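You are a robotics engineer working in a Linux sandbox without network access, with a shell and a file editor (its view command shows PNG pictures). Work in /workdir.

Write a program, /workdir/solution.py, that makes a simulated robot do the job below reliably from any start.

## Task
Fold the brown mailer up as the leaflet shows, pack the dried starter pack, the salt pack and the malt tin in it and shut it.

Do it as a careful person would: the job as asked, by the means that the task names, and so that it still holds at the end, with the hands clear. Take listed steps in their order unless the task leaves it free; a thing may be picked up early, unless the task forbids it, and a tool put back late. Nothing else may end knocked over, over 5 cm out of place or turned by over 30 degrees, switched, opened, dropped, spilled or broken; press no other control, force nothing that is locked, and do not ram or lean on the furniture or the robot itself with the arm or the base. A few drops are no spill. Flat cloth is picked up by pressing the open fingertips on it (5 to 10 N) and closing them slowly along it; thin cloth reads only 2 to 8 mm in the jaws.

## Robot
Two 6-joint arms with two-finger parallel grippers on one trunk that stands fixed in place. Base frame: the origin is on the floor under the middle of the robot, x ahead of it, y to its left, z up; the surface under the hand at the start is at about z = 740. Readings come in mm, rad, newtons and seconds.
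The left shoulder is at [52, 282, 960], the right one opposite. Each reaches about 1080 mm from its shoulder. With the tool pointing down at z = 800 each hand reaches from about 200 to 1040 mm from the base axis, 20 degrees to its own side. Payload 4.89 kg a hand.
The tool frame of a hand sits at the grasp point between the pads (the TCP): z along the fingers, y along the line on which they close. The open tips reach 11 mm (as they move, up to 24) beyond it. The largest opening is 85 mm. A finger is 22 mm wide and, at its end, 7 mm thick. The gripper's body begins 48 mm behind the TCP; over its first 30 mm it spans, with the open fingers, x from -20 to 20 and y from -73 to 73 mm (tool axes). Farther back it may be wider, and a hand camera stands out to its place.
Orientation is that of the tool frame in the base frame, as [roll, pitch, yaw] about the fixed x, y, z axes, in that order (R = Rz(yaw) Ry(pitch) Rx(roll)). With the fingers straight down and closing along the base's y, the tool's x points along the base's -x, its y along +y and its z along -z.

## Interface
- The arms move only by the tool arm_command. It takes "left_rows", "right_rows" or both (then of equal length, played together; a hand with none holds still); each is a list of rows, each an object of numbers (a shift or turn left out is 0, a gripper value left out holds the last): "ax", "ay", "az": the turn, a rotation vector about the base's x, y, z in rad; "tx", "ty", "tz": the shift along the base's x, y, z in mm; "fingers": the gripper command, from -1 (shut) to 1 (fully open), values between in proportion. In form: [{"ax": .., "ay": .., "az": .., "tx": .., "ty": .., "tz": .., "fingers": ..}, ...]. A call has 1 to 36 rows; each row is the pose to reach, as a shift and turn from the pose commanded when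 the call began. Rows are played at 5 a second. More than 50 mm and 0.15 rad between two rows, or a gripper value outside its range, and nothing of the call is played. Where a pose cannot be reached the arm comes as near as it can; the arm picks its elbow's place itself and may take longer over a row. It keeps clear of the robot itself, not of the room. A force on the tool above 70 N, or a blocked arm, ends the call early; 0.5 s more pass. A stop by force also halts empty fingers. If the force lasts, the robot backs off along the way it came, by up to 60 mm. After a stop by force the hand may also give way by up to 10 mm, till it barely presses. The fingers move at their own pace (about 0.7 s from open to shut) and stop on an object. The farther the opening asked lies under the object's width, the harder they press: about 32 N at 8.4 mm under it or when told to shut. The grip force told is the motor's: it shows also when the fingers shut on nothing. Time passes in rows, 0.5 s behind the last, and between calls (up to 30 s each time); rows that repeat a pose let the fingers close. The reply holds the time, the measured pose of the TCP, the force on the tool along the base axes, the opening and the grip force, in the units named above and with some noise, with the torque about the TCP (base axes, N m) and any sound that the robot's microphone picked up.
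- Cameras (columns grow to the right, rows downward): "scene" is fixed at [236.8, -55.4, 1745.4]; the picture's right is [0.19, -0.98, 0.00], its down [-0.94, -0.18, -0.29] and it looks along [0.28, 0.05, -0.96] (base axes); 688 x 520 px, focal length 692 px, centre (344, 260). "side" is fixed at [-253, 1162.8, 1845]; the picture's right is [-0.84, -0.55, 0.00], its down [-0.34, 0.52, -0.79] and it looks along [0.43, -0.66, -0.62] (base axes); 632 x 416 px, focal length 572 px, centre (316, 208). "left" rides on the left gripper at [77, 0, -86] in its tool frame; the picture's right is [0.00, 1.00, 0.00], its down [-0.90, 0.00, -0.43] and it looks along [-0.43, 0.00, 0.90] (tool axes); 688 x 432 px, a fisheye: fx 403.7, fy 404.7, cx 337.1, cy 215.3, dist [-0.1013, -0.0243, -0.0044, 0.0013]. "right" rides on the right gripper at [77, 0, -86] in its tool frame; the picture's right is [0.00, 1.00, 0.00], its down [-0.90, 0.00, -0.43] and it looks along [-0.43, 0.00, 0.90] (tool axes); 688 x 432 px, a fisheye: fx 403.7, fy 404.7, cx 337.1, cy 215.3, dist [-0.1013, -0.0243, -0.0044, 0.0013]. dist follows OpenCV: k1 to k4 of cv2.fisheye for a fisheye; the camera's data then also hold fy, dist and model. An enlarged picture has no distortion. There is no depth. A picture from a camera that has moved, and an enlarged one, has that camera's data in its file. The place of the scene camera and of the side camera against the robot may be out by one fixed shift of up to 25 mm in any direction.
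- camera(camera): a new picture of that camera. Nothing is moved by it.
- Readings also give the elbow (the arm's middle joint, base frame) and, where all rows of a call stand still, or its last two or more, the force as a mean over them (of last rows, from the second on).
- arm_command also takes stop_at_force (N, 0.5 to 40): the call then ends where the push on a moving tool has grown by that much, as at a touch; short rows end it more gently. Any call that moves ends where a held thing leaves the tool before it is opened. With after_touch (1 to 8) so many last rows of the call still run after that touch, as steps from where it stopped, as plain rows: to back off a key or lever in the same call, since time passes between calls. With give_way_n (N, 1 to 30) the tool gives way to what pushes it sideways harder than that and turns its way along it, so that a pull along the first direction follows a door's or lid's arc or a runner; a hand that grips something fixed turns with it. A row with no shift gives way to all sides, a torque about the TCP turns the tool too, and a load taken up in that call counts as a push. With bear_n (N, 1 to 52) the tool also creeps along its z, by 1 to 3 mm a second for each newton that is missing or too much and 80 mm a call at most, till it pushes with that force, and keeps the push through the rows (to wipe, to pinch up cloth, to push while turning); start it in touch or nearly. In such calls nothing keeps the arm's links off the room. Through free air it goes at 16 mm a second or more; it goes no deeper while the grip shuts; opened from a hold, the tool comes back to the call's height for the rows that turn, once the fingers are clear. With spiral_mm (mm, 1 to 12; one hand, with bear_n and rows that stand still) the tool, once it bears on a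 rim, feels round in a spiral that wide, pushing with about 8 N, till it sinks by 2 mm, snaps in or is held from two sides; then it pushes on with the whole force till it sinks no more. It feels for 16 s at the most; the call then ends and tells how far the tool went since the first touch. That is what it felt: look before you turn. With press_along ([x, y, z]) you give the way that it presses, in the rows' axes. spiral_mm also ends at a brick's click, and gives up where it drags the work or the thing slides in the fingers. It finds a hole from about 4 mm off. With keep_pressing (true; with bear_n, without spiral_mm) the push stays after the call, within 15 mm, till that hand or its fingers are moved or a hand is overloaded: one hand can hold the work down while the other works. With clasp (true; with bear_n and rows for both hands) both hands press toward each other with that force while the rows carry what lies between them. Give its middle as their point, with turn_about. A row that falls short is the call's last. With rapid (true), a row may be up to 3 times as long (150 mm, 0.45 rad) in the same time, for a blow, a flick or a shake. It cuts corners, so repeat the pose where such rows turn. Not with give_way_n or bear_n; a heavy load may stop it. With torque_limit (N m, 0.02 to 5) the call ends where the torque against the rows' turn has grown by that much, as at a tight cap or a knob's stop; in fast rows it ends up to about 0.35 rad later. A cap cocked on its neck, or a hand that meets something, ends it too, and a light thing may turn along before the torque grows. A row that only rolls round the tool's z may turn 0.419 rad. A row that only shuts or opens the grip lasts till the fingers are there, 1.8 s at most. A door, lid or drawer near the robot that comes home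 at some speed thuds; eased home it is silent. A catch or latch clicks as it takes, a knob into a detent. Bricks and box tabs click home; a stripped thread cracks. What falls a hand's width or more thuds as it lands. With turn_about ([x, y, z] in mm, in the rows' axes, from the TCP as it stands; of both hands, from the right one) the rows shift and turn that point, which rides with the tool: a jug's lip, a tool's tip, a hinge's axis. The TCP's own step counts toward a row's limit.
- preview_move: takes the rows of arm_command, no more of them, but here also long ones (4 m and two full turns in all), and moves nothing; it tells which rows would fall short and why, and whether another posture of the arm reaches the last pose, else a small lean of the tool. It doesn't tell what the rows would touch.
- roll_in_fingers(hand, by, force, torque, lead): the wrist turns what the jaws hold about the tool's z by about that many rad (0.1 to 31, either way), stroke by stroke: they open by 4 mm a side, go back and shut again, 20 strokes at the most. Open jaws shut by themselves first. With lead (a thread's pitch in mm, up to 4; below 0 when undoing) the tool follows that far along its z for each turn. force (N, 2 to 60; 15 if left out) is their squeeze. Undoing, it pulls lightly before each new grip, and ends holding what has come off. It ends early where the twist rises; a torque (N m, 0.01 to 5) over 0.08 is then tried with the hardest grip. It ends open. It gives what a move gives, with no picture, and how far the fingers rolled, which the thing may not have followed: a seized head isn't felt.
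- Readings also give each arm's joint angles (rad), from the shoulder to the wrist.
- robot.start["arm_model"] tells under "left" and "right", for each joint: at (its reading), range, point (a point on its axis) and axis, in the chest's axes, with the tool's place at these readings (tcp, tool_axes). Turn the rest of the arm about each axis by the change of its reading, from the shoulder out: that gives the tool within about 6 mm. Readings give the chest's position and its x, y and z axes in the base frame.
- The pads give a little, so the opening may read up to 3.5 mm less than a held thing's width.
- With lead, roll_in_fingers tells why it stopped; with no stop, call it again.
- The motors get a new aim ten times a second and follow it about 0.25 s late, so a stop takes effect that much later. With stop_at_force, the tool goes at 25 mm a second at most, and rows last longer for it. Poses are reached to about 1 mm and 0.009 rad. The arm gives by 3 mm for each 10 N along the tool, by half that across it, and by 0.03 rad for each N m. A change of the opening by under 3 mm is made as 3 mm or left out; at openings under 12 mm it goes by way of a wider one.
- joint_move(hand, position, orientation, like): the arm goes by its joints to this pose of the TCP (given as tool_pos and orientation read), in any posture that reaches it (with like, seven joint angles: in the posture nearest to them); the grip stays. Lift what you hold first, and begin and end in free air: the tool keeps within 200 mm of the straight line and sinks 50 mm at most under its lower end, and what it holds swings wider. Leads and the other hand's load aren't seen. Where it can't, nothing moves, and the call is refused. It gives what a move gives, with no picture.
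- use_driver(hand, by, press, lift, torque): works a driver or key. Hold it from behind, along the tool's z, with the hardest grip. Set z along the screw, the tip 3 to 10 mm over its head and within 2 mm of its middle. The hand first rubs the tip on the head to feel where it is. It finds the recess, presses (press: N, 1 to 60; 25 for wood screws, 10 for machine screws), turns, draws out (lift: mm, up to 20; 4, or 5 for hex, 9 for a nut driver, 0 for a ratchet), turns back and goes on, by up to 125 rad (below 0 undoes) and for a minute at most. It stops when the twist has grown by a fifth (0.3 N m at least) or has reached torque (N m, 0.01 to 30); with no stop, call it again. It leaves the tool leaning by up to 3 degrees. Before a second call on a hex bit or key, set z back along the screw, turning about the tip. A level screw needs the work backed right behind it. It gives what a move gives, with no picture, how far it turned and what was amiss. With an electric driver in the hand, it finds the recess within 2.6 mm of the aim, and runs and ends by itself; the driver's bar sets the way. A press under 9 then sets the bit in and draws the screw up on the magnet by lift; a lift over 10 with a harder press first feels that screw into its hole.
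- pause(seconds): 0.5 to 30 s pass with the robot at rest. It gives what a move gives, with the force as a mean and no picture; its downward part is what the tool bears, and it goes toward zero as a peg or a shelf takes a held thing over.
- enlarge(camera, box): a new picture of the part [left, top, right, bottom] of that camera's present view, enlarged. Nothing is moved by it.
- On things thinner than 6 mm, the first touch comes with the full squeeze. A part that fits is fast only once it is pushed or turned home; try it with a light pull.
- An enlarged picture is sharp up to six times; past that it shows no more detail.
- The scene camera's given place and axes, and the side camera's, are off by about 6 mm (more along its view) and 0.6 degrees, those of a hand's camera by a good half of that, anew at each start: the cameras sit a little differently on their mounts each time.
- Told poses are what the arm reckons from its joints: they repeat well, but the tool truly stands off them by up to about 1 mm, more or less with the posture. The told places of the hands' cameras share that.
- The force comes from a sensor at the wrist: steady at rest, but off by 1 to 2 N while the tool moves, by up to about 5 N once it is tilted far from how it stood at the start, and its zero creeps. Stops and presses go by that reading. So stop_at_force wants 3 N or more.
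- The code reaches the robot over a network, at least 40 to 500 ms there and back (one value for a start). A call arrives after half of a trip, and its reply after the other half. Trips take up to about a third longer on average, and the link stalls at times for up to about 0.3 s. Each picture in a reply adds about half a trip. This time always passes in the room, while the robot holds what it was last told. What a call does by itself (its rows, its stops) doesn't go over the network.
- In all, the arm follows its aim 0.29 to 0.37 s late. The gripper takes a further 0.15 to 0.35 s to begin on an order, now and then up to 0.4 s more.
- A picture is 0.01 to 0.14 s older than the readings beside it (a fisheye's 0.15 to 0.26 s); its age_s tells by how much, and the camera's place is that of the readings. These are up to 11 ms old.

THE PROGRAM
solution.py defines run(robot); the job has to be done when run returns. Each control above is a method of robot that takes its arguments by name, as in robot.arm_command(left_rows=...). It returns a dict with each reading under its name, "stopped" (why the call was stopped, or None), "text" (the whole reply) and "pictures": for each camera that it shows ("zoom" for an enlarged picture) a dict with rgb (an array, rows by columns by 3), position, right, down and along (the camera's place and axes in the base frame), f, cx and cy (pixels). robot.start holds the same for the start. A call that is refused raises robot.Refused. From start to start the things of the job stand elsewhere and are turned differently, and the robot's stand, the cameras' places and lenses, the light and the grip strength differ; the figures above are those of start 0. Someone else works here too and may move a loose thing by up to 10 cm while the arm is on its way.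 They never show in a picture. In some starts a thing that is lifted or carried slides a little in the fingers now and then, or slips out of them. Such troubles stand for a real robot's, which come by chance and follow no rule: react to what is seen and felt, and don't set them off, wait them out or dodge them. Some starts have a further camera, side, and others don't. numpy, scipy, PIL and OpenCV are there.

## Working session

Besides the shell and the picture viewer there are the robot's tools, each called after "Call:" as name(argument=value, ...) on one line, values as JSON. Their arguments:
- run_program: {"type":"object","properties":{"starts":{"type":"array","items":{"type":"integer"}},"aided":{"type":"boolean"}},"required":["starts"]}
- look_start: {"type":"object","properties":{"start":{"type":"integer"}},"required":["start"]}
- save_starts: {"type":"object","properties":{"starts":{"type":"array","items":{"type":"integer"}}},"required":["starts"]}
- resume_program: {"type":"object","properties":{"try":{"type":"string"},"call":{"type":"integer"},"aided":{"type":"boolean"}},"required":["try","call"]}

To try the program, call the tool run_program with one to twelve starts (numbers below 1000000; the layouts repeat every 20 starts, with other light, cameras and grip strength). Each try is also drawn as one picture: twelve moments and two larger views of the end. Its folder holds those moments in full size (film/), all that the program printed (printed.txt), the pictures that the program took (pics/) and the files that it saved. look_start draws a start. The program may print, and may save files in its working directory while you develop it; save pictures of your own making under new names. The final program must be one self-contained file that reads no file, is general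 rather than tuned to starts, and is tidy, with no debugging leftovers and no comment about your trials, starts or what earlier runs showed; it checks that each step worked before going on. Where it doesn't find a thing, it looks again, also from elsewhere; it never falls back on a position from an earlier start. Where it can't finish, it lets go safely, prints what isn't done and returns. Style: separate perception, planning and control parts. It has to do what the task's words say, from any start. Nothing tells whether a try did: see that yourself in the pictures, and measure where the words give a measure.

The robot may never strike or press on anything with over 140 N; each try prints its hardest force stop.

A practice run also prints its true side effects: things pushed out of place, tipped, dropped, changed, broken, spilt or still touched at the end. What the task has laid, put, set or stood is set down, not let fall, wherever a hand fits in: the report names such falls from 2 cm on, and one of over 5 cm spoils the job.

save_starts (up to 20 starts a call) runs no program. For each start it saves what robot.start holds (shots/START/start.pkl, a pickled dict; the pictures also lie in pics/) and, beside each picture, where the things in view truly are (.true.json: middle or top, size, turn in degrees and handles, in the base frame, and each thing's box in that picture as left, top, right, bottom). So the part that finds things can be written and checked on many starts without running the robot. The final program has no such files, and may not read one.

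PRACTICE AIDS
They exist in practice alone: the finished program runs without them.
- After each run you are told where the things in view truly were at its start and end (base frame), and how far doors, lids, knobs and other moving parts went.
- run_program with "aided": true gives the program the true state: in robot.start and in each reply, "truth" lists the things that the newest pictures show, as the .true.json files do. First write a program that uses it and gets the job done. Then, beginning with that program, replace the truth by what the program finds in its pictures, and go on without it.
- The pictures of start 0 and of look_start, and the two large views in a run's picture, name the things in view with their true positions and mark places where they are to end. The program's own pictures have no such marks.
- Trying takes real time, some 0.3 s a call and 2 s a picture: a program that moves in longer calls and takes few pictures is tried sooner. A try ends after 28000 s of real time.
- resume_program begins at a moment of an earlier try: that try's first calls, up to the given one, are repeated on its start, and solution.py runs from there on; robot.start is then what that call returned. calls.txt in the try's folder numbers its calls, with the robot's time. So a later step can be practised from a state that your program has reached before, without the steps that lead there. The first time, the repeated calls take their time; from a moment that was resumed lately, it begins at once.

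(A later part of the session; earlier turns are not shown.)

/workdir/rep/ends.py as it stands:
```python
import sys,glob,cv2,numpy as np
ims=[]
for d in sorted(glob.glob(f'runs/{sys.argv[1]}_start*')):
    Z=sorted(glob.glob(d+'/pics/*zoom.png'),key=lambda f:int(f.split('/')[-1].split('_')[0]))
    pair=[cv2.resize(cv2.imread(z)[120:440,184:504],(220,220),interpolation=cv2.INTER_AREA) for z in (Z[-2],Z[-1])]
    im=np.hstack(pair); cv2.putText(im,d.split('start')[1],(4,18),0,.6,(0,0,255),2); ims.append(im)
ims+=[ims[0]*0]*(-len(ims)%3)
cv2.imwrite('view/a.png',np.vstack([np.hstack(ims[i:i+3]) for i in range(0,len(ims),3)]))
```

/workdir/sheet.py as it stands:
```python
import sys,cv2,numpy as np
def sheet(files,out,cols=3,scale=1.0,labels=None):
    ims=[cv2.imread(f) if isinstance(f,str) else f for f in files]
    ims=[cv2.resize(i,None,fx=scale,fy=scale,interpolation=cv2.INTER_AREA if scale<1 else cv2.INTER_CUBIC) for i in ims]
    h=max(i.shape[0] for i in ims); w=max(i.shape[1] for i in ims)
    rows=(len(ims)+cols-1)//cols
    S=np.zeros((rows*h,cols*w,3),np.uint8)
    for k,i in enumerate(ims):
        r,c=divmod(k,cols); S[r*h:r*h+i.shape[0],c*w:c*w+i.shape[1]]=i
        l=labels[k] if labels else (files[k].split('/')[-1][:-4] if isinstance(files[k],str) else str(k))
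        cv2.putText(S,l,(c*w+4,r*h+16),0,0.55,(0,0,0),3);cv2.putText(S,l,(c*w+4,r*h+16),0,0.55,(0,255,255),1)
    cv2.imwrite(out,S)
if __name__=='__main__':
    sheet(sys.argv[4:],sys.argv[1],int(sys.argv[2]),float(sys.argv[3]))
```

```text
truly, parts that move: brown mailer right lid wing turns from 90 (shut) to 0 (open) degrees: 0 at the start, 0 to 157.7 on the way, 90.2 at the end; brown mailer right back ear turns from 90 (shut) to 0 (open) degrees: 0 at the start, -3.2 to 150 on the way, 89.5 at the end; brown mailer lid turns from 90 (shut) to 0 (open) degrees: -0 at the start, -2.4 to 91.5 on the way, 91.5 at the end; brown mailer right wall top turns from 90 (shut) to 0 (open) degrees: -0 at the start, -0.7 to 99.3 on the way, 93.7 at the end; brown mailer right outer wall turns from 90 (shut) to 0 (open) degrees: -0 at the start, -0 to 90.4 on the way, 89.6 at the end; brown mailer right inner wall turns from 90 (shut) to 0 (open) degrees: -0 at the start, -0 to 109.6 on the way, 85.6 at the end; brown mailer back wall turns from 90 (shut) to 0 (open) degrees: -0 at the start, -0 to 91.3 on the way, 91.1 at the end; brown mailer tuck flap turns from 90 (shut) to 0 (open) degrees: -0 at the start, -1.2 to 115 on the way, 88.1 at the end
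packing the three things: the thing was not where the fingers closed
The mailer is folded, packed and shut.

start 190: the program ran to its end; ended at 885 s after 446 calls; force stops 0; side effects: none; picture: runs/061_start190/film.png
truly, at the start (base frame, mm): brown mailer middle [363.0, 209.0, 741.0], turned -85.0 degrees; dried starter pack middle [502.0, -206.0, 748.0], turned 98.0 degrees; brown mailer inside top [367.0, 210.0, 743.0], turned -85.0 degrees; salt pack middle [321.0, -210.0, 748.0], turned 114.0 degrees; malt tin middle [298.0, -125.0, 748.0], turned 75.0 degrees; brown mailer tuck flap middle [601.0, 231.0, 741.0], turned to -0.0 degrees (shut 90.0, open 0.0); brown mailer lid middle [525.0, 224.0, 741.0], turned to -0.0 degrees (shut 90.0, open 0.0); leaflet middle [724.0, 26.0, 873.0], turned -97.0 degrees; brown mailer left lid wing middle [515.0, 328.0, 741.0], turned to 0.0 degrees (shut 90.0, open 0.0); brown mailer right lid wing middle [535.0, 120.0, 741.0], turned to 0.0 degrees (shut 90.0, open 0.0); brown mailer back wall middle [445.0, 217.0, 741.0], turned to -0.0 degrees (shut 90.0, open 0.0); brown mailer left back ear middle [433.0, 329.0, 741.0], turned to 0.0 degrees (shut 90.0, open 0.0); brown mailer right back ear middle [454.0, 105.0, 741.0], turned to 0.0 degrees (shut 90.0, open 0.0); lid disc middle [490.0, -360.0, 750.0], turned -90.0 degrees; jar seal middle [395.0, -350.0, 745.0], turned -90.0 degrees; brown mailer left outer wall middle [352.0, 333.0, 741.0], turned to -0.0 degrees (shut 90.0, open 0.0)
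truly, at the end (base frame, mm): brown mailer middle [433.0, 216.0, 741.0], turned 0.0 degrees; dried starter pack middle [380.0, 212.0, 751.0], turned -88.0 degrees; brown mailer inside top [433.0, 220.0, 743.0], turned 0.0 degrees; salt pack middle [488.0, 215.0, 751.0], turned -89.0 degrees; malt tin middle [434.0, 214.0, 751.0], turned -134.0 degrees; airlock block middle [490.0, -620.0, 750.0], turned -90.0 degrees; raisin jar middle [425.0, -490.0, 799.0], turned -90.0 degrees; airlock bell middle [305.0, -540.0, 755.0], turned -90.0 degrees; bored bung middle [305.0, -445.0, 749.0], turned -90.0 degrees; leaflet middle [704.0, -490.0, 873.0], turned -90.0 degrees; yellow t-shirt middle [442.0, 688.0, 765.0], its own corners (two of the hem, then the upper outer ends) [[460.0, 681.0, 741.0], [426.0, 740.0, 741.0], [404.0, 776.0, 745.0], [508.0, 616.0, 741.0]], the middle of its top edge [441.0, 806.0, 741.0], 24% lying open; lid disc middle [490.0, -360.0, 750.0], turned -90.0 degrees; jar seal middle [395.0, -350.0, 745.0], turned -90.0 degrees; stoneware weight middle [305.0, -360.0, 752.0], turned -90.0 degrees
truly, parts that move: brown mailer tuck flap turns from 90 (shut) to 0 (open) degrees: -0 at the start, -0.4 to 119.6 on the way, 88.2 at the end; brown mailer lid turns from 90 (shut) to 0 (open) degrees: -0 at the start, -2.4 to 91.4 on the way, 91.4 at the end; brown mailer left lid wing turns from 90 (shut) to 0 (open) degrees: 0 at the start, -1.4 to 153.8 on the way, 89 at the end; brown mailer right lid wing turns from 90 (shut) to 0 (open) degrees: 0 at the start, 0 to 159.8 on the way, 91.1 at the end; brown mailer back wall turns from 90 (shut) to 0 (open) degrees: -0 at the start, -0 to 91.3 on the way, 91.2 at the end; brown mailer left back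 ear turns from 90 (shut) to 0 (open) degrees: 0 at the start, -1.1 to 149.3 on the way, 89.5 at the end; brown mailer right back ear turns from 90 (shut) to 0 (open) degrees: 0 at the start, -3.4 to 150.8 on the way, 89.5 at the end; brown mailer left outer wall turns from 90 (shut) to 0 (open) degrees: -0 at the start, -0 to 90.4 on the way, 89.6 at the end
packing the three things: the thing was not where the fingers closed
The mailer is folded, packed and shut.

start 191: the program ran to its end; ended at 999 s after 471 calls; force stops 0; side effects: none; picture: runs/061_start191/film.png
truly, at the start (base frame, mm): brown mailer middle [442.0, 252.0, 741.0], turned -27.0 degrees; dried starter pack middle [569.0, -131.0, 748.0], turned -146.0 degrees; brown mailer inside top [444.0, 256.0, 743.0], turned -27.0 degrees; salt pack middle [349.0, -48.0, 748.0], turned -32.0 degrees; malt tin middle [484.0, -43.0, 748.0], turned -100.0 degrees; brown mailer right lid wing middle [609.0, 350.0, 741.0], turned to 0.0 degrees (shut 90.0, open 0.0); brown mailer lid middle [515.0, 397.0, 741.0], turned to -0.0 degrees (shut 90.0, open 0.0); brown mailer right back ear middle [579.0, 273.0, 741.0], turned to 0.0 degrees (shut 90.0, open 0.0); brown mailer tuck flap middle [550.0, 466.0, 741.0], turned to -0.0 degrees (shut 90.0, open 0.0); brown mailer back wall middle [479.0, 325.0, 741.0], turned to -0.0 degrees (shut 90.0, open 0.0); brown mailer left lid wing middle [422.0, 444.0, 741.0], turned to 0.0 degrees (shut 90.0, open 0.0); brown mailer right outer wall middle [553.0, 196.0, 741.0], turned to -0.0 degrees (shut 90.0, open 0.0); brown mailer right wall top middle [583.0, 181.0, 741.0], turned to -0.0 degrees (shut 90.0, open 0.0); brown mailer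 left back ear middle [378.0, 375.0, 741.0], turned to 0.0 degrees (shut 90.0, open 0.0); brown mailer right inner wall middle [613.0, 166.0, 741.0], turned to -0.0 degrees (shut 90.0, open 0.0); brown mailer right front ear middle [507.0, 129.0, 741.0], turned to -0.0 degrees (shut 90.0, open 0.0)
truly, at the end (base frame, mm): brown mailer middle [447.0, 221.0, 741.0], turned 0.0 degrees; dried starter pack middle [399.0, 220.0, 751.0], turned -89.0 degrees; brown mailer inside top [447.0, 225.0, 743.0], turned 0.0 degrees; salt pack middle [501.0, 220.0, 751.0], turned 91.0 degrees; malt tin middle [450.0, 219.0, 751.0], turned -9.0 degrees; airlock bell middle [405.0, -440.0, 755.0], turned -90.0 degrees; airlock block middle [590.0, -520.0, 750.0], turned -90.0 degrees; raisin jar middle [525.0, -390.0, 799.0], turned -90.0 degrees; mill deck middle [540.0, -943.0, 758.0], turned -90.0 degrees; deck rest middle [540.0, -943.0, 746.0], turned -90.0 degrees; bored bung middle [405.0, -345.0, 749.0], turned -90.0 degrees; yellow t-shirt middle [542.0, 789.0, 766.0], its own corners (two of the hem, then the upper outer ends) [[560.0, 781.0, 741.0], [526.0, 840.0, 741.0], [504.0, 876.0, 745.0], [608.0, 716.0, 741.0]], the middle of its top edge [542.0, 904.0, 741.0], 24% lying open
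truly, parts that move: brown mailer right lid wing turns from 90 (shut) to 0 (open) degrees: 0 at the start, 0 to 157.4 on the way, 90.1 at the end; brown mailer lid turns from 90 (shut) to 0 (open) degrees: -0 at the start, -2.3 to 91.3 on the way, 91.3 at the end; brown mailer right back ear turns from 90 (shut) to 0 (open) degrees: 0 at the start, -3.3 to 146.1 on the way, 89.5 at the end; brown mailer tuck flap turns from 90 (shut) to 0 (open) degrees: -0 at the start, -0.6 to 111.8 on the way, 88.3 at the end; brown mailer back wall turns from 90 (shut) to 0 (open) degrees: -0 at the start, -0 to 91.3 on the way, 91 at the end; brown mailer left lid wing turns from 90 (shut) to 0 (open) degrees: 0 at the start, -1.4 to 159 on the way, 91.3 at the end; brown mailer right outer wall turns from 90 (shut) to 0 (open) degrees: -0 at the start, -0 to 90.4 on the way, 89.6 at the end; brown mailer right wall top turns from 90 (shut) to 0 (open) degrees: -0 at the start, -0.7 to 98.8 on the way, 93.7 at the end
packing the three things: the thing slipped out of the fingers
packing the three things: the thing slipped out of the fingers
The mailer is folded, packed and shut.
```

```bash
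cd /workdir; python3 rep/ends.py 061; ls runs | tail -15; cat src/f_job.py
```

```text
061_start188
061_start189
061_start190
061_start191
061_start315
sol_030.py
sol_037.py
sol_044.py
sol_045.py
sol_046.py
sol_050.py
sol_051.py
sol_052.py
sol_053.py
sol_060.py

# ======================================================================================
# The job: each step is done, looked at and, if need be, done again
# ======================================================================================

# For each thing: where along the box it is set down, and how far it is then pushed toward its side wall. The
# packs leave room beside them for the lid's wings, and between them for the tin, though not for the fingers.
PACKING = {"dried starter pack": (-22, -28), "salt pack": (22, 31), "malt tin": (3, 0)}
LOOKOUTS = [Frame.level(x, y, TABLE, -90) for x, y in ((560, 0), (560, -150), (320, -150), (320, 0))]
TRIES, PACKING_TRIES = 3, 8


class Job:
    def __init__(self, robot):
        self.hands, self.eyes = Hands(robot), Eyes(robot)
        self.folder, self.planner = Folder(self.hands), Planner(self.hands.arms)
        self.places = {name: [] for name in THINGS}
        self.station = None
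        self.steps = [
            ("finding the blank and the things", self.survey),
            ("raising the front and back walls", self.fold_walls),
            ("folding in the ears", self.fold_ears),
            ("raising the outer side walls", self.raise_sides),
            ("locking the side walls", self.lock_sides),
            ("packing the three things", self.pack_all),
            ("folding the lid's flap and wings", self.fold_lid),
            ("shutting the lid", self.shut),
        ]

    def do(self):
        while self.steps:
            self.steps[0][1]()
            self.steps.pop(0)
        self.folder.clear()

    # --- looking and trying again ---

    @property
    def box(self):
        return self.folder.box

    def angle(self, crease):
        return self.eyes.tracker.angle(crease)

    def shape(self):
        return mailer_faces(self.eyes.tracker.state[Tracker.ANGLES])[::2]

    def look(self, *creases):
        cameras = [hand for hand in SIDE if self.folder.doing[hand] in ("parked", "peering")]
        self.folder.box = self.eyes.measure_mailer(self.box, cameras, creases)

    def look_afresh(self, *creases):
        """Clears the hands away and finds the mailer again, wherever it now lies."""
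        self.folder.clear()
        try:
            self.look(*creases)
        except Trouble:
            self.folder.box = self.eyes.seek_mailer()
            self.look(*creases)

    def attempt(self, action, done, creases=(), tries=TRIES):
        """Repeats an action, which is told the number of its try, until it is seen to be done."""
        for count in range(tries):
            try:
                action(count)
                if done():
                    return
                reason = "it did not come out as it should"
            except Trouble as trouble:
                reason = str(trouble)
            self.look_afresh(*creases)
            if done():
                return
            print(f"{self.steps[0][0]}: {reason}")
        raise Trouble(reason)

    def fold(self, action, *wanted):
        """Attempts an action after which each crease of the (crease, usual angle, least angle) given has to stand."""
        creases = [crease for crease, _, _ in wanted]
        done = lambda: all(self.angle(crease) >= least for crease, _, least in wanted)

        def act(count):
            action(count)
            for crease, usual, _ in wanted:
                self.eyes.tracker.expect(crease, usual, 5.0)
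            self.look(*creases)

        self.attempt(act, done, creases)

    def hold(self, hand, under_flap=False):
        """Has this hand hold the mailer at its station by the front wall, and the other one wait beside it."""
        folder = self.folder
        folder.let_go(OTHER[hand])
        if folder.doing[hand] != "pinching":
            folder.let_go(hand)
            self.look("front")
            if under_flap:
                folder.hold_under_flap(hand)
            else:
                folder.hold_front(hand, self.angle("front"))
            self.eyes.tracker.expect("front", 88, 2.0)
            self.look()
        route = self.planner.route(self.box, self.station, self.shape())
        if route:
            folder.aside(OTHER[hand])
            folder.carry(hand, route)
            folder.park(OTHER[hand])
            self.look()

    def choose_station(self, stage):
        self.station = self.planner.station(stage, self.shape())

    # --- the steps ---

    def survey(self):
        for count in range(TRIES):
            try:
                return self.gauge()
            except Trouble as trouble:
                reason = str(trouble)
                print(f"{self.steps[0][0]}: {reason}")
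        raise Trouble(reason)

    def gauge(self):
        """Looks at the blank with all cameras, to learn how these sit, and maps the table."""
        eyes, folder = self.eyes, self.folder
        eyes.tracker = Tracker()
        folder.clear()
        folder.box = rough = eyes.seek_mailer()
        first = True
        for hand in SIDE:
            for pose in self.planner.viewpoints(hand, rough):
                folder.swing(hand, rough.inverse() * pose)
                self.hands.wait(0.5)
                eyes.gauge_hand(hand, rough, first)
                first = False
            folder.aside(hand)
        again = eyes.seek_mailer()
        if first or np.linalg.norm(again.origin - rough.origin) > 9 or abs(wrap(again.yaw - rough.yaw)) > 4:
            raise Trouble("the blank was moved")
        eyes.gauge_scene(again)
        folder.box = eyes.tracker.frame
        self.map_table()

    def map_table(self):
        """With both hands aside: where the things lie that are still to be packed, and where the table is free."""
        views = [self.eyes.view(camera) for camera in CAMERAS]
        self.places = {name: self.eyes.seek_thing(name) for name in self.places}
        things = [each[0].world(thing_outline(name, 0)) for name, each in self.places.items() if each]
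        self.planner.table = TableMap(views, self.eyes.tracker.outlines(), things)
        self.places = {name: self.on_table(each) for name, each in self.places.items()}

    def on_table(self, places):
        return [each for each in places if self.planner.overhang(each.origin) < 15]

    def fold_walls(self):
        folder = self.folder

        def prise(count):
            for _ in range(3):
                overhang = self.planner.overhang(self.box.world(PRISING_SPOT))
                if overhang > 0:
                    folder.drag(overhang + 8)
                    self.look_afresh()
            planned = self.box
            lifter, u, axes = self.planner.prise(planned)
            folder.hold_down(OTHER[lifter], HOLDING_SPOT, axes, 0, 47 + 2 * count)
            folder.peer_at_edge(lifter, u)
            self.look()
            if np.linalg.norm(self.box.origin - planned.origin) > 15:
                raise Trouble("the blank was moved")
            folder.prise_front_wall(lifter, u, 21 + 1.5 * count)
            folder.clear()

        def slide(count):
            self.map_table()
            self.choose_station("walls")
            for _ in range(3):
                if not self.at_station():
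                    route = self.planner.route(self.box, self.station, self.shape())
                    folder.slide(*self.planner.slide(self.box, route), self.angle("front"))
                    self.look_afresh("front")

        def front(count):
            folder.let_go("left")
            folder.fold_front_wall(self.angle("front"), 145 + 3 * count)

        def back(count):
            folder.fold_back_wall(145 + 5 * count)

        self.fold(prise, ("front", 58, 35))
        self.attempt(slide, self.at_station, ["front"])
        self.fold(front, ("front", 88, 70))
        self.fold(back, ("back", 78, 62), ("front", 84, 66))

    def at_station(self):
        return np.linalg.norm(self.box.origin - self.station.origin) < 25 and abs(wrap(self.box.yaw - self.station.yaw)) < 6

    def fold_ears(self):
        self.choose_station("sides")
        for hand in SIDE:
            def back(count):
                self.hold(OTHER[hand])
                self.folder.fold_ear(hand, 1, 10 * count)

            def front(count):
                self.hold(OTHER[hand])
                self.folder.fold_ear(hand, -1, 10 * count)
                self.folder.peer_at_front_ear(hand)

            self.fold(back, (f"{hand} back ear", 88, 60))
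            self.fold(front, (f"{hand} front ear", 88, 60))

    def raise_sides(self):
        for hand in ("right", "left"):
            def side(count):
                self.hold(OTHER[hand])
                self.folder.raise_side(hand)

            self.fold(side, (f"{hand} outer", 45, 28))

    def lock_sides(self):
        folder, tracker = self.folder, self.eyes.tracker
        for hand in ("right", "left"):
            creases = [f"{hand} {name}" for name in ("outer", "top", "inner")]

            def lock(count):
                folder.let_go(hand)
                if folder.doing[OTHER[hand]] != "pinching":
                    folder.let_go(OTHER[hand])
                    self.look("back")
                    folder.hold_back(OTHER[hand], min(self.angle("back"), 90))
                    tracker.expect("back", 90, 2.0)
                    self.look()
                bent = self.angle(creases[1]) + self.angle(creases[2])
                folder.roll(hand, self.angle(creases[0]), bent if bent > 20 else 0)
                for crease, sprung_back in zip(creases, (52, 42, 66)):
                    tracker.expect(crease, sprung_back, 5.0)
                folder.seat(hand)
                folder.let_go(OTHER[hand])

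            if hand == "right":
                folder.let_go("right")
            self.fold(lock, *zip(creases, (90, 89, 91), (80, 0, 0)))  # left alone, only a locked wall stands upright
            for crease in [*creases, "front", "back", f"{hand} front ear", f"{hand} back ear"]:
                tracker.expect(crease, 90, 2.0)
            tracker.locked |= {*creases, "front", "back"}

        for hand in SIDE:
            def level(count):
                folder.let_go(hand)
                folder.level_top(hand)
                folder.let_go(hand)

            self.fold(level)

    def pack_all(self):
        for name, (u, push) in PACKING.items():
            self.pack(name, vec(u, -2, 0), push)
            del self.places[name]

    def grasp(self, name, place):
        return self.planner.grasp(name, place, self.eyes.tracker.outlines())

    def make_room(self, name):
        """Takes the box back to where the right hand reaches it, and a thing that lies close by it away from it."""
        self.map_table()
        if not self.at_station():
            self.hold("left")
            self.folder.let_go("left")
        for place in self.places[name][:1]:
            u, v, _ = self.box.local(place.origin)
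            if 100 < u < 190 and abs(v) < 130:
                self.folder.draw_away(place)
                self.folder.clear()
                self.map_table()

    def find_thing(self, name):
        """The thing's exact place, from close by; where it isn't as last seen, the whole table is searched."""
        def from_above(places):
            for place in places:
                for _ in range(3):
                    self.folder.hover(self.grasp(name, place).moved(UP * 100))
                    near, place = place, self.eyes.measure_thing(name, place, "right")
                    if place is None:
                        break
                    if np.linalg.norm(place.origin - near.origin) < 25:
                        return place
            return None

        place = from_above(self.places[name][:1])
        if place is None:
            self.folder.clear()
            self.eyes.view("scene")
            seen = [self.eyes.measure_thing(name, each, "scene") for each in self.on_table(self.eyes.seek_thing(name))]
            seen = [each for each in seen if each]
            place = from_above(seen + LOOKOUTS) or (seen[0] if seen else None)
        if place is None:
            raise Trouble(f"the {name} was not found")
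        self.places[name] = [place]
        return place

    def pack(self, name, spot, push):
        folder, width = self.folder, THINGS[name][0]

        def inside():
            self.look()
            return self.eyes.sees_inside(name, self.box)

        def stow(count):
            if count:
                self.make_room(name)
            folder.pick(self.grasp(name, self.find_thing(name)), width, (22, 22, 11)[count % 3])
            self.look()
            folder.put(packing_grip(name).moved(spot + UP * CARD), width, 0 if push else GRIP_DEPTH + 1.5)
            if push:
                face = spot - U * np.sign(push) * width / 2
                folder.shove(face, face + U * push)
            folder.leave_box()

        self.attempt(stow, inside, tries=PACKING_TRIES)

    def fold_lid(self):
        folder = self.folder
        folder.clear()
        self.map_table()
        self.choose_station("lid")

        def flap(count):
            self.hold("right")
            folder.fold_flap()

        self.fold(flap, ("flap", 46, 25))
        for hand in SIDE:
            def wing(count):
                self.hold(OTHER[hand], under_flap=True)
                folder.fold_wing(hand, 166 + 5 * count)

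            self.fold(wing, (f"{hand} wing", 93, 84))

    def shut(self):
        folder = self.folder
        self.station = Frame.level(*self.station.origin, 0)

        def close(count):
            if self.angle("lid") < 20:
                if not self.at_station():
                    self.hold("left", under_flap=True)
                    folder.clear()
                    self.look()
                folder.back_stop()
                folder.park("right")
                self.look()
                folder.tuck_in()
                folder.press_lid(80)
            elif self.angle("flap") > 65 and self.angle("lid") > 60:
                folder.swing("right", on_lid(self.angle("lid"))[0].moved(UP * 60), 80)
                folder.press_lid(self.angle("lid") - 6)
            else:
                raise Trouble("the flap lies outside the front wall")
            folder.let_go("left")

        self.fold(close, ("lid", 91, 85), ("flap", 88, 65))


def run(robot):
    job = Job(robot)
    try:
        job.do()
        print("The mailer is folded, packed and shut.")
    except (Trouble, robot.Refused) as trouble:
        print(f"Stopped: {trouble}. Not done: {'; '.join(name for name, _ in job.steps) or 'clearing the hands'}.")
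        try:
            job.folder.clear()
        except (Trouble, robot.Refused) as trouble:
            print(f"The hands could not be taken clear: {trouble}.")
```

View /workdir/view/a.png

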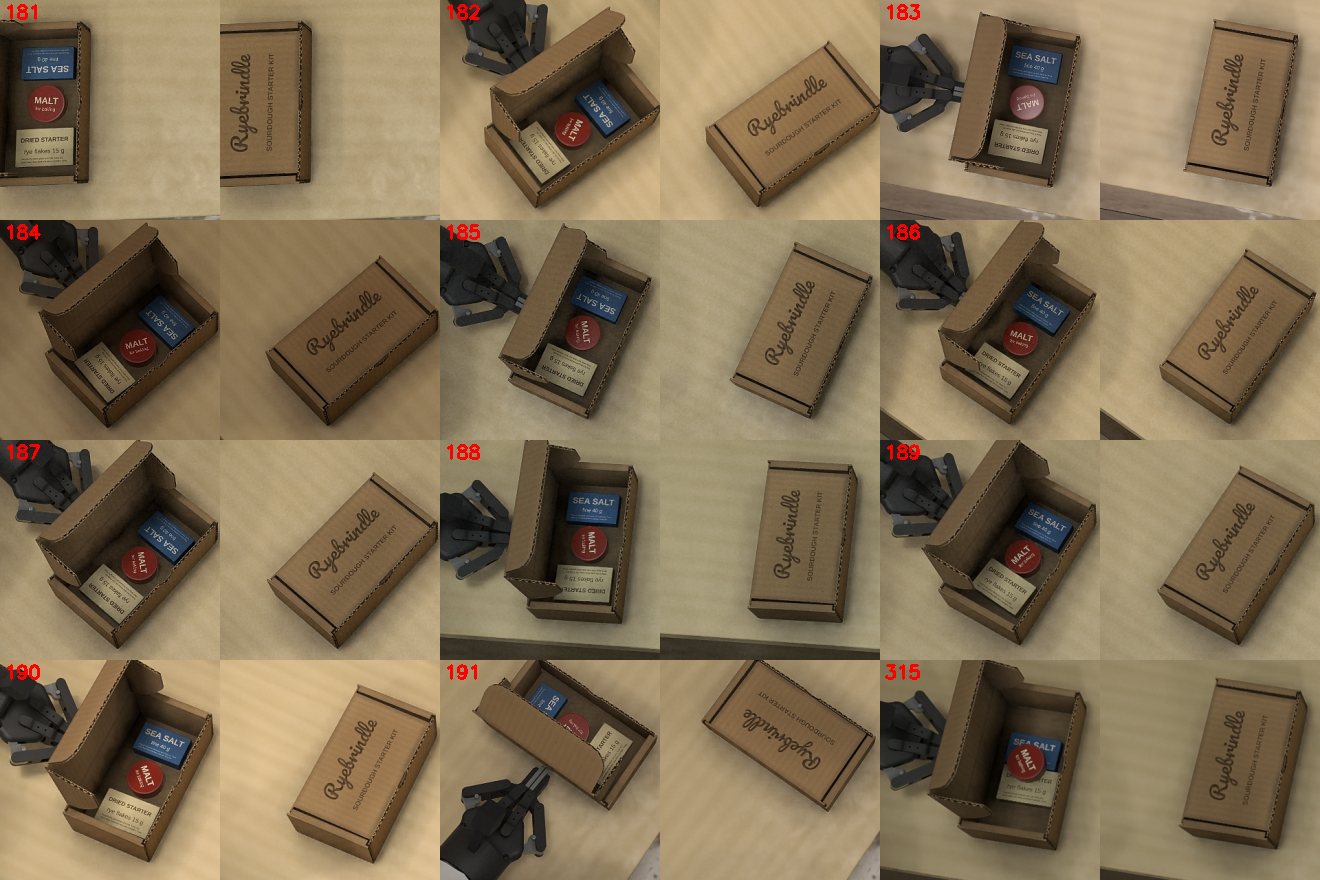

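```bash
cd /workdir; cat runs/061_start315/printed.txt; ls runs/061_start315; grep -n "" runs/061_start315/calls.txt | sed -n 255,345p | cut -c1-260
```

```text
The mailer is folded, packed and shut.
calls.txt
film
film.png
pics
printed.txt
solution.py
255:255 531.4 s arm_command
256:256 533.0 s arm_command
257:257 534.1 s arm_command
258:258 535.0 s arm_command
259:259 535.9 s arm_command
260:260 537.3 s arm_command
261:261 540.0 s arm_command
262:262 540.1 s enlarge
263:263 540.4 s camera
264:264 540.7 s camera
265:265 544.4 s arm_command
266:266 545.5 s pause
267:267 545.7 s camera
268:268 547.8 s arm_command
269:269 548.9 s arm_command
270:270 551.3 s arm_command
271:271 553.8 s arm_command
272:272 554.9 s arm_command
273:273 555.1 s enlarge
274:274 555.3 s camera
275:275 557.4 s arm_command
276:276 558.5 s arm_command
277:277 561.1 s arm_command
278:278 561.9 s arm_command
279:279 563.0 s arm_command
280:280 564.5 s arm_command
281:281 565.6 s arm_command
282:282 571.3 s arm_command
283:283 574.5 s arm_command
284:284 574.6 s enlarge
285:285 575.0 s enlarge
286:286 575.4 s enlarge
287:287 581.3 s arm_command
288:288 582.4 s pause
289:289 582.5 s camera
290:290 584.4 s arm_command
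291:291 585.5 s arm_command
292:292 588.7 s arm_command
293:293 591.2 s arm_command
294:294 592.3 s arm_command
295:295 592.5 s enlarge
296:296 595.7 s arm_command
297:297 596.8 s arm_command
298:298 599.0 s arm_command
299:299 600.1 s arm_command
300:300 601.8 s arm_command
301:301 604.1 s arm_command
302:302 605.0 s arm_command
303:303 608.2 s arm_command
304:304 610.5 s arm_command
305:305 611.8 s arm_command
306:306 613.7 s arm_command
307:307 616.5 s arm_command
308:308 616.6 s enlarge
309:309 616.8 s camera
310:310 617.8 s enlarge
311:311 620.9 s arm_command
312:312 622.0 s pause
313:313 622.1 s camera
314:314 624.0 s arm_command
315:315 625.1 s arm_command
316:316 627.5 s arm_command
317:317 630.0 s arm_command
318:318 631.1 s arm_command
319:319 631.2 s enlarge
320:320 633.5 s arm_command
321:321 634.6 s arm_command
322:322 636.7 s arm_command
323:323 637.8 s arm_command
324:324 639.3 s arm_command
325:325 641.4 s arm_command
326:326 642.3 s arm_command
327:327 644.2 s arm_command
328:328 647.1 s arm_command
329:329 647.2 s enlarge
330:330 647.4 s camera
331:331 648.0 s enlarge
332:332 653.6 s arm_command
333:333 653.8 s camera
334:334 654.0 s camera
335:335 654.2 s camera
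336:336 657.5 s arm_command
337:337 663.3 s arm_command
338:338 663.4 s enlarge
339:339 663.6 s camera
340:340 663.9 s camera
341:341 666.3 s arm_command
342:342 667.8 s arm_command
343:343 670.8 s arm_command
344:344 672.7 s arm_command
345:345 673.8 s arm_command
```

```bash
cd /workdir; ls src; grep -n "def " src/e_skills.py | head -80; sed -n '/def pick/,/def fold_flap/p' src/e_skills.py
```

```text
a_geometry.py
b_vision.py
c_arms.py
c_plan.py
d_control.py
e_skills.py
f_job.py
x_dev.py
3:def panel_point(hinge, out, angle, radius):
9:def finger_at(point, toward, axes, opening, behind=0.0):
18:    def __init__(self, hands):
27:    def _placed(self, hand, path):
33:    def move(self, hand, path, step=48.0):
36:    def travel(self, hand, path, step=48.0):
39:    def here(self, hand):
42:    def swing(self, hand, pose, opening=None):
45:    def aside(self, hand):
51:    def park(self, hand, before=()):
59:    def release(self, hand, opening=32):
70:    def let_go(self, hand):
75:    def clear(self):
89:    def hold_down(self, hand, point, axes, opening=0, force=28):
96:    def hold_side(self, hand):
100:    def pinch(self, hand):
111:    def take_front(self, hand, pinch, angle):
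122:    def hold_front(self, hand, angle=86):
128:    def hold_under_flap(self, hand):
140:    def hold_back(self, hand, slack):
146:        def pose(wall, lid):
157:    def back_stop(self):
167:    def carry(self, hand, route):
178:    def drag(self, distance):
184:    def peer_at_edge(self, hand, u):
189:    def prise_front_wall(self, hand, u, squeeze):
215:    def slide(self, hand, side, route, angle):
223:    def fold_front_wall(self, angle, top):
232:    def scoop(self, hand, point, axes, pivot, heel, pitch):
245:    def fold_back_wall(self, top):
265:    def _fold_in(self, hand, hinge, end, radius, lean, lean_back, slack, first, top):
272:        def pose(a):
282:    def fold_ear(self, hand, end, run_up):
287:    def peer_at_front_ear(self, hand):
293:    def fold_wing(self, hand, top):
298:    def raise_side(self, hand):
307:    def roll(self, hand, raised, bent):
311:        def pose(outer, top):
328:    def seat(self, hand):
348:    def level_top(self, hand):
354:    def hover(self, pose):
358:    def draw_away(self, thing):
365:    def holds(self, width):
368:    def pick(self, grasp, width, play):
381:    def put_back(self):
389:    def put(self, down, width, short):
408:    def shove(self, first, last):
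416:    def leave_box(self):
422:    def fold_flap(self):
432:    def tuck_in(self):
437:        def pose(lid, flap):
463:    def press_lid(self, first):
470:def on_lid(angle, lean=-6, opening=80):
    def pick(self, grasp, width, play):
        """Takes a thing across its width, the jaws wider by `play`; `grasp` is the tool's pose in the base frame."""
        self.hands.swing("right", grasp.moved(UP * 100), width + play)
        self.hands.travel("right", [grasp.moved(UP * 40)])
        if self.hands.play({"right": [grasp]}, stop_at_force=12):
            raise Trouble("something was in the fingers' way")
        self.hands.grip("right", width - 6)
        if not self.holds(width):
            self.hands.grip("right", width + play)
            raise Trouble("the thing was not where the fingers closed")
        self.taken_from = grasp
        self.hands.travel("right", [grasp.moved(UP * 45)], step=30)

    def put_back(self):
        grasp, self.taken_from = self.taken_from, None
        here = self.hands.aim["right"]
        self.hands.travel("right", [here.moved(UP * max(0, TABLE + 110 - here.origin[2]))])
        self.hands.swing("right", grasp.moved(UP * 60))
        self.hands.play({"right": [grasp]}, stop_at_force=6)
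        self.hands.grip("right", self.hands.opening("right") + 20)

    def put(self, down, width, short):
        """Carries the held thing round the lid and over the right wall, and lowers the tool to `short` of `down`.

        It stays low for as long as it can, so that it would not fall far."""
        here, beside = self.here("right"), Frame(vec(215, -15, down.origin[2] + 42), down.axes)
        if here.origin[0] < 270:
            self.travel("right", [here.moved(U * (270 - here.origin[0]))], step=35)
        self.swing("right", beside.moved(U * 55))
        for path in ([beside], [beside.moved(vec(-45, 0, 40)), down.moved(vec(0, -5, 80))], [down.moved(UP * 26)], []):
            if not self.holds(width):
                self.taken_from = None
                raise Trouble("the thing slipped out of the fingers")
            if path:
                self.travel("right", path, step=35)
        self.hands.play({"right": [self.box * down.moved(UP * short)] * 2}, stop_at_force=6)
        self.hands.grip("right", width + 5)
        self.taken_from = None
        self.move("right", [down.moved(UP * 26)], step=15)

    def shove(self, first, last):
        """Pushes a thing's face along the floor of the box with the shut fingers."""
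        way = unit(last - first)
        pose = lambda p: tip_against(p + UP * 15, way, PACKING_STANCE)
        self.move("right", [(self.here("right"), 0)] * 4 + [pose(first - way * 8).moved(UP * 22), pose(first - way * 8)], step=15)
        self.move("right", [pose(last)] * 2, step=6)
        self.move("right", [pose(last - way * 6), pose(last - way * 6).moved(UP * 24)], step=15)

    def leave_box(self):
        up = self.here("right").moved(vec(0, -8, 60))
        self.park("right", [up, up.moved(vec(150, -30, 20))])

    # --- the lid ---

    def fold_flap(self):
```

```bash
cd /workdir; ls runs/061_start315/pics | grep png | tr '\n' ' '; echo; cat src/d_control.py; sed -n 25,88p src/e_skills.py
```

```text
000_left.png 000_right.png 000_scene.png 000_side.png 004_scene.png 008_left.png 012_left.png 018_right.png 022_right.png 025_scene.png 026_scene.png 027_left.png 028_right.png 037_zoom.png 038_right.png 063_zoom.png 064_scene.png 065_left.png 066_right.png 081_zoom.png 098_zoom.png 099_left.png 130_zoom.png 131_left.png 133_right.png 134_zoom.png 135_left.png 136_right.png 146_zoom.png 147_left.png 151_zoom.png 152_left.png 159_zoom.png 160_left.png 169_zoom.png 170_left.png 176_zoom.png 177_left.png 178_right.png 187_zoom.png 188_right.png 195_zoom.png 196_right.png 205_zoom.png 206_right.png 216_zoom.png 217_right.png 221_zoom.png 222_left.png 223_right.png 229_zoom.png 230_left.png 239_zoom.png 240_left.png 245_zoom.png 246_left.png 247_right.png 254_zoom.png 255_right.png 267_zoom.png 268_left.png 280_zoom.png 281_right.png 292_zoom.png 293_left.png 294_right.png 302_zoom.png 303_left.png 304_right.png 307_right.png 314_zoom.png 315_left.png 325_zoom.png 326_zoom.png 327_zoom.png 331_right.png 337_zoom.png 351_zoom.png 352_right.png 353_zoom.png 356_right.png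 362_zoom.png 373_zoom.png 374_right.png 375_zoom.png 377_scene.png 378_left.png 379_right.png 382_zoom.png 383_left.png 384_right.png 390_zoom.png 391_left.png 395_zoom.png 396_left.png 404_zoom.png 405_left.png 411_zoom.png 412_left.png 417_zoom.png 418_left.png 419_right.png 424_zoom.png 425_right.png 431_zoom.png 432_right.png 437_zoom.png 438_right.png 444_zoom.png 450_zoom.png 451_right.png 465_zoom.png 466_left.png 467_right.png 

# ======================================================================================
# Control: moving the two hands
# ======================================================================================

class Hands:
    """Turns paths of tool poses into the robot's rows and keeps the latest readings."""

    def __init__(self, robot):
        self.robot, self.reply = robot, robot.start
        self.arms = {hand: Arm(robot.start, hand) for hand in SIDE}
        self.aim = {hand: self.pose(hand) for hand in SIDE}
        self.clicks = 0

    def pose(self, hand):
        axes = Rotation.from_euler("xyz", self.reply[hand + "_orientation"]).as_matrix()
        return Frame(self.reply[hand + "_tool_pos"], axes)

    def force(self, hand):
        return np.array(self.reply[hand + "_force"], float)

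    def opening(self, hand):
        return float(self.reply[hand + "_gripper_width"])

    def wait(self, seconds):
        self.reply = self.robot.pause(seconds=seconds)

    def _steps(self, hand, path, step):
        """Cuts a path of poses, or (pose, opening) pairs, into steps that one row can make."""
        here, steps = self.aim[hand], []
        for stop in path:
            there, opening = stop if isinstance(stop, tuple) else (stop, None)
            shift = there.origin - here.origin
            spin = Rotation.from_matrix(there.axes @ here.axes.T).as_rotvec()
            count = max(1, int(np.ceil(max(np.linalg.norm(shift) / step, np.linalg.norm(spin) / 0.145) - 1e-6)))
            for part in np.arange(1, count + 1) / count:
                axes = Rotation.from_rotvec(spin * part).as_matrix() @ here.axes
                steps.append((Frame(here.origin + shift * part, axes), opening))
            here = there
        return steps

    def _row(self, hand, pose, opening):
        start = self.aim[hand]
        spin = Rotation.from_matrix(pose.axes @ start.axes.T).as_rotvec()
        row = dict(zip(("tx", "ty", "tz", "ax", "ay", "az"), map(float, np.r_[pose.origin - start.origin, spin])))
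        if opening is not None:
            row["fingers"] = float(np.clip(opening / 42.5 - 1, -1, 1))
        return row

    def play(self, paths, step=48.0, **options):
        """Moves the hands along their paths together; returns why it stopped early, or None."""
        steps = {hand: self._steps(hand, path, step) for hand, path in paths.items()}
        first, count = 0, max(map(len, steps.values()))
        while first < count:
            part = {hand: [each[min(i, len(each) - 1)] for i in range(first, min(first + 36, count))]
                    for hand, each in steps.items()}
            rows = {hand + "_rows": [self._row(hand, *each) for each in part[hand]] for hand in part}
            self.reply = self.robot.arm_command(**rows, **options)
            self.clicks += "click" in self.reply["text"]
            stopped = self.reply["stopped"]
            if not stopped:
                self.aim.update({hand: part[hand][-1][0] for hand in part})
                first += 36
                continue
            self.aim = {hand: self.pose(hand) for hand in SIDE}
            if "left the tool" not in stopped:
                return stopped
            first += int(re.search(r"row (\d+)", stopped).group(1)) - 1
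            rest = {hand: each[min(first, len(each) - 1):] for hand, each in steps.items()}
            return self.play(rest, step, **options)
        return None

    def move(self, hand, path, step=48.0):
        stopped = self.play({hand: path}, step)
        if stopped:
            raise Trouble(f"the {hand} hand was stopped: {stopped}")

    def travel(self, hand, path, step=48.0, within=8.0):
        """A move that ends in free air, where the reading of the pose can be taken as the aim."""
        self.move(hand, path, step)
        miss = np.linalg.norm(self.pose(hand).origin - self.aim[hand].origin)
        self.aim[hand] = self.pose(hand)
        if miss > within:
            raise Trouble(f"the {hand} hand fell {miss:.0f} mm short")

    def swing(self, hand, pose, opening=None):
        """Travels straight to a pose, the wrist turning the way round that its joints allow."""
        path = self.arms[hand].transit(np.array(self.reply[hand + "_joint angles"])[Arm.JOINTS], self.aim[hand], pose)
        self.travel(hand, [(each, opening) for each in path])

    def press(self, hand, touch, force):
        """Goes down past the pose `touch`, where the hand meets something, until it bears `force`."""
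        along = touch.axes[:, 2]
        give = -0.18 * UP - 0.13 * along * along[2]  # mm for each N; the arm is softer along the tool
        free = self.force(hand)[2]
        pose = touch.moved(give * force)
        self.move(hand, [touch.moved(UP * 2), pose], step=12)
        for _ in range(3):
            missing = force - (self.force(hand)[2] - free)
            if abs(missing) < np.clip(0.2 * force, 1.2, 3.0):
                break
            pose = pose.moved(give * missing)
            self.move(hand, [pose])
        return pose

    def skim(self, hand, touch):
        """Feels for the table near the pose `touch` and returns the pose that just clears it."""
        self.move(hand, [touch.moved(UP * 2)] * 3)
        free = self.force(hand)[2]
        for height in np.arange(1.0, -4.0, -0.5):
            self.move(hand, [touch.moved(UP * height)] * 3)
            borne = self.force(hand)[2] - free
            if borne > 1.2:
                return touch.moved(UP * (height + 0.3 * borne + 0.2))
        raise Trouble("the table was not felt")

    def grip(self, hand, opening):
        self.move(hand, [(self.aim[hand], opening)] * 6)
        return self.opening(hand)
    # --- coming and going ---

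    def _placed(self, hand, path):
        if self.doing[hand] not in ("pinching", "pressing"):
            self.doing[hand] = "moving"
        self.last_moved = hand
        return [(self.box * p[0], p[1]) if isinstance(p, tuple) else self.box * p for p in path]

    def move(self, hand, path, step=48.0):
        self.hands.move(hand, self._placed(hand, path), step)

    def travel(self, hand, path, step=48.0):
        self.hands.travel(hand, self._placed(hand, path), step)

    def here(self, hand):
        return self.box.inverse() * self.hands.aim[hand]

    def swing(self, hand, pose, opening=None):
        self.hands.swing(hand, self._placed(hand, [pose])[0], opening)

    def aside(self, hand):
        """Takes a hand out of the scene camera's view and of the other arm's way."""
        if self.doing[hand] != "aside":
            self.hands.swing(hand, ASIDE[hand])
            self.doing[hand] = "aside"

    def park(self, hand, before=()):
        """Takes a hand to its side of the mailer, where its camera looks at that."""
        if before:
            self.travel(hand, before)
        if self.doing[hand] != "parked":
            self.hands.swing(hand, park_pose(hand, self.box))
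            self.doing[hand] = "parked"

    def release(self, hand, opening=32):
        """Lets go of the mailer and draws the hand clear of it."""
        eased = self.box.inverse() * self.hands.pose(hand)
        if self.doing[hand] == "pinching":
            self.move(hand, [(eased, opening)] * 4)
        elif self.doing[hand] == "pressing" and self.hands.opening(hand) > 20:
            self.move(hand, [(eased, 85)] * 3)
        way = self.way_out.pop(hand, [-eased.axes[:, 2] * far for far in (8, 90)])
        self.doing[hand] = "moving"
        self.travel(hand, [eased.moved(shift) for shift in way])

    def let_go(self, hand):
        if self.doing[hand] in ("moving", "pinching", "pressing"):
            self.release(hand)
        self.park(hand)

    def clear(self):
        """Puts down what is held and takes both hands away, wherever they were stopped."""
        if self.taken_from is not None:
            self.put_back()
        for hand in sorted(SIDE, key=lambda each: (self.doing[each] != "moving", each != self.last_moved)):
            if self.doing[hand] not in ("waiting", "aside", "parked") and self.hands.pose(hand).origin[2] < TABLE + 250:
                with suppress(Trouble):
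                    self.release(hand, 60)
                here = self.hands.aim[hand]
                self.hands.travel(hand, [here.moved(UP * max(0, TABLE + 240 - here.origin[2]))], within=120)
            self.aside(hand)

    # --- holding ---
```

```bash
cd /workdir; for s in 181 187; do echo $s; awk '{print $4}' runs/061_start$s/calls.txt | sed -n 255,375p | uniq -c | awk '{printf "%s:%s ", substr($2,1,3), $1}'; echo; done; awk '{print $4}' runs/061_start315/calls.txt | sed -n 255,345p | uniq -c | awk '{printf "%s:%s ", substr($2,1,3), $1}'; echo; sed -n '/def sees_inside/,/^    def /p' src/b_vision.py
```

```text
181
arm:5 enl:1 cam:2 arm:1 pau:1 cam:1 arm:5 enl:1 cam:1 arm:12 enl:1 cam:2 enl:1 arm:1 pau:1 cam:1 arm:5 enl:1 cam:1 arm:12 enl:1 cam:2 enl:1 arm:1 pau:1 cam:1 arm:5 enl:1 cam:1 arm:9 enl:1 cam:2 enl:1 arm:2 cam:3 arm:2 enl:1 cam:2 arm:7 enl:1 cam:1 arm:3 enl:1 cam:1 arm:6 enl:1 cam:1 arm:2 pau:1 arm:2 enl:1 
187
arm:5 enl:1 cam:2 arm:7 enl:1 cam:2 arm:1 pau:1 cam:1 arm:5 enl:1 cam:1 arm:12 enl:1 cam:2 enl:1 arm:1 pau:1 cam:1 arm:5 enl:1 cam:1 arm:12 enl:1 cam:2 enl:1 arm:1 pau:1 cam:1 arm:5 enl:1 cam:1 arm:9 enl:1 cam:2 enl:1 arm:2 cam:3 arm:2 enl:1 cam:2 arm:6 enl:1 cam:1 arm:3 enl:1 cam:1 arm:5 
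arm:7 enl:1 cam:2 arm:1 pau:1 cam:1 arm:5 enl:1 cam:1 arm:9 enl:3 arm:1 pau:1 cam:1 arm:5 enl:1 arm:12 enl:1 cam:1 enl:1 arm:1 pau:1 cam:1 arm:5 enl:1 arm:9 enl:1 cam:1 enl:1 arm:1 cam:3 arm:2 enl:1 cam:2 arm:5 
    def sees_inside(self, name, box):
        """Whether the thing lies in the box."""
        view = self.zoom(box.world((0, 0, 30)), 320)
        frame, score = self.match_thing(view, name, box.moved(UP * CARD), 80, 2.0).best()
        return score > 0.34 and bool(np.all(np.abs(box.local(frame.origin)[:2]) < (72, 38)))
```

```bash
cd /workdir; P=runs/061_start315/pics; python3 sheet.py view/a.png 4 0.5 $P/314_zoom.png $P/315_left.png $P/325_zoom.png $P/326_zoom.png $P/327_zoom.png $P/331_right.png $P/337_zoom.png $P/351_zoom.png $P/352_right.png $P/353_zoom.png $P/362_zoom.png $P/373_zoom.png $P/374_right.png $P/375_zoom.png $P/377_scene.png $P/378_left.png
```

```text
(no output)
```

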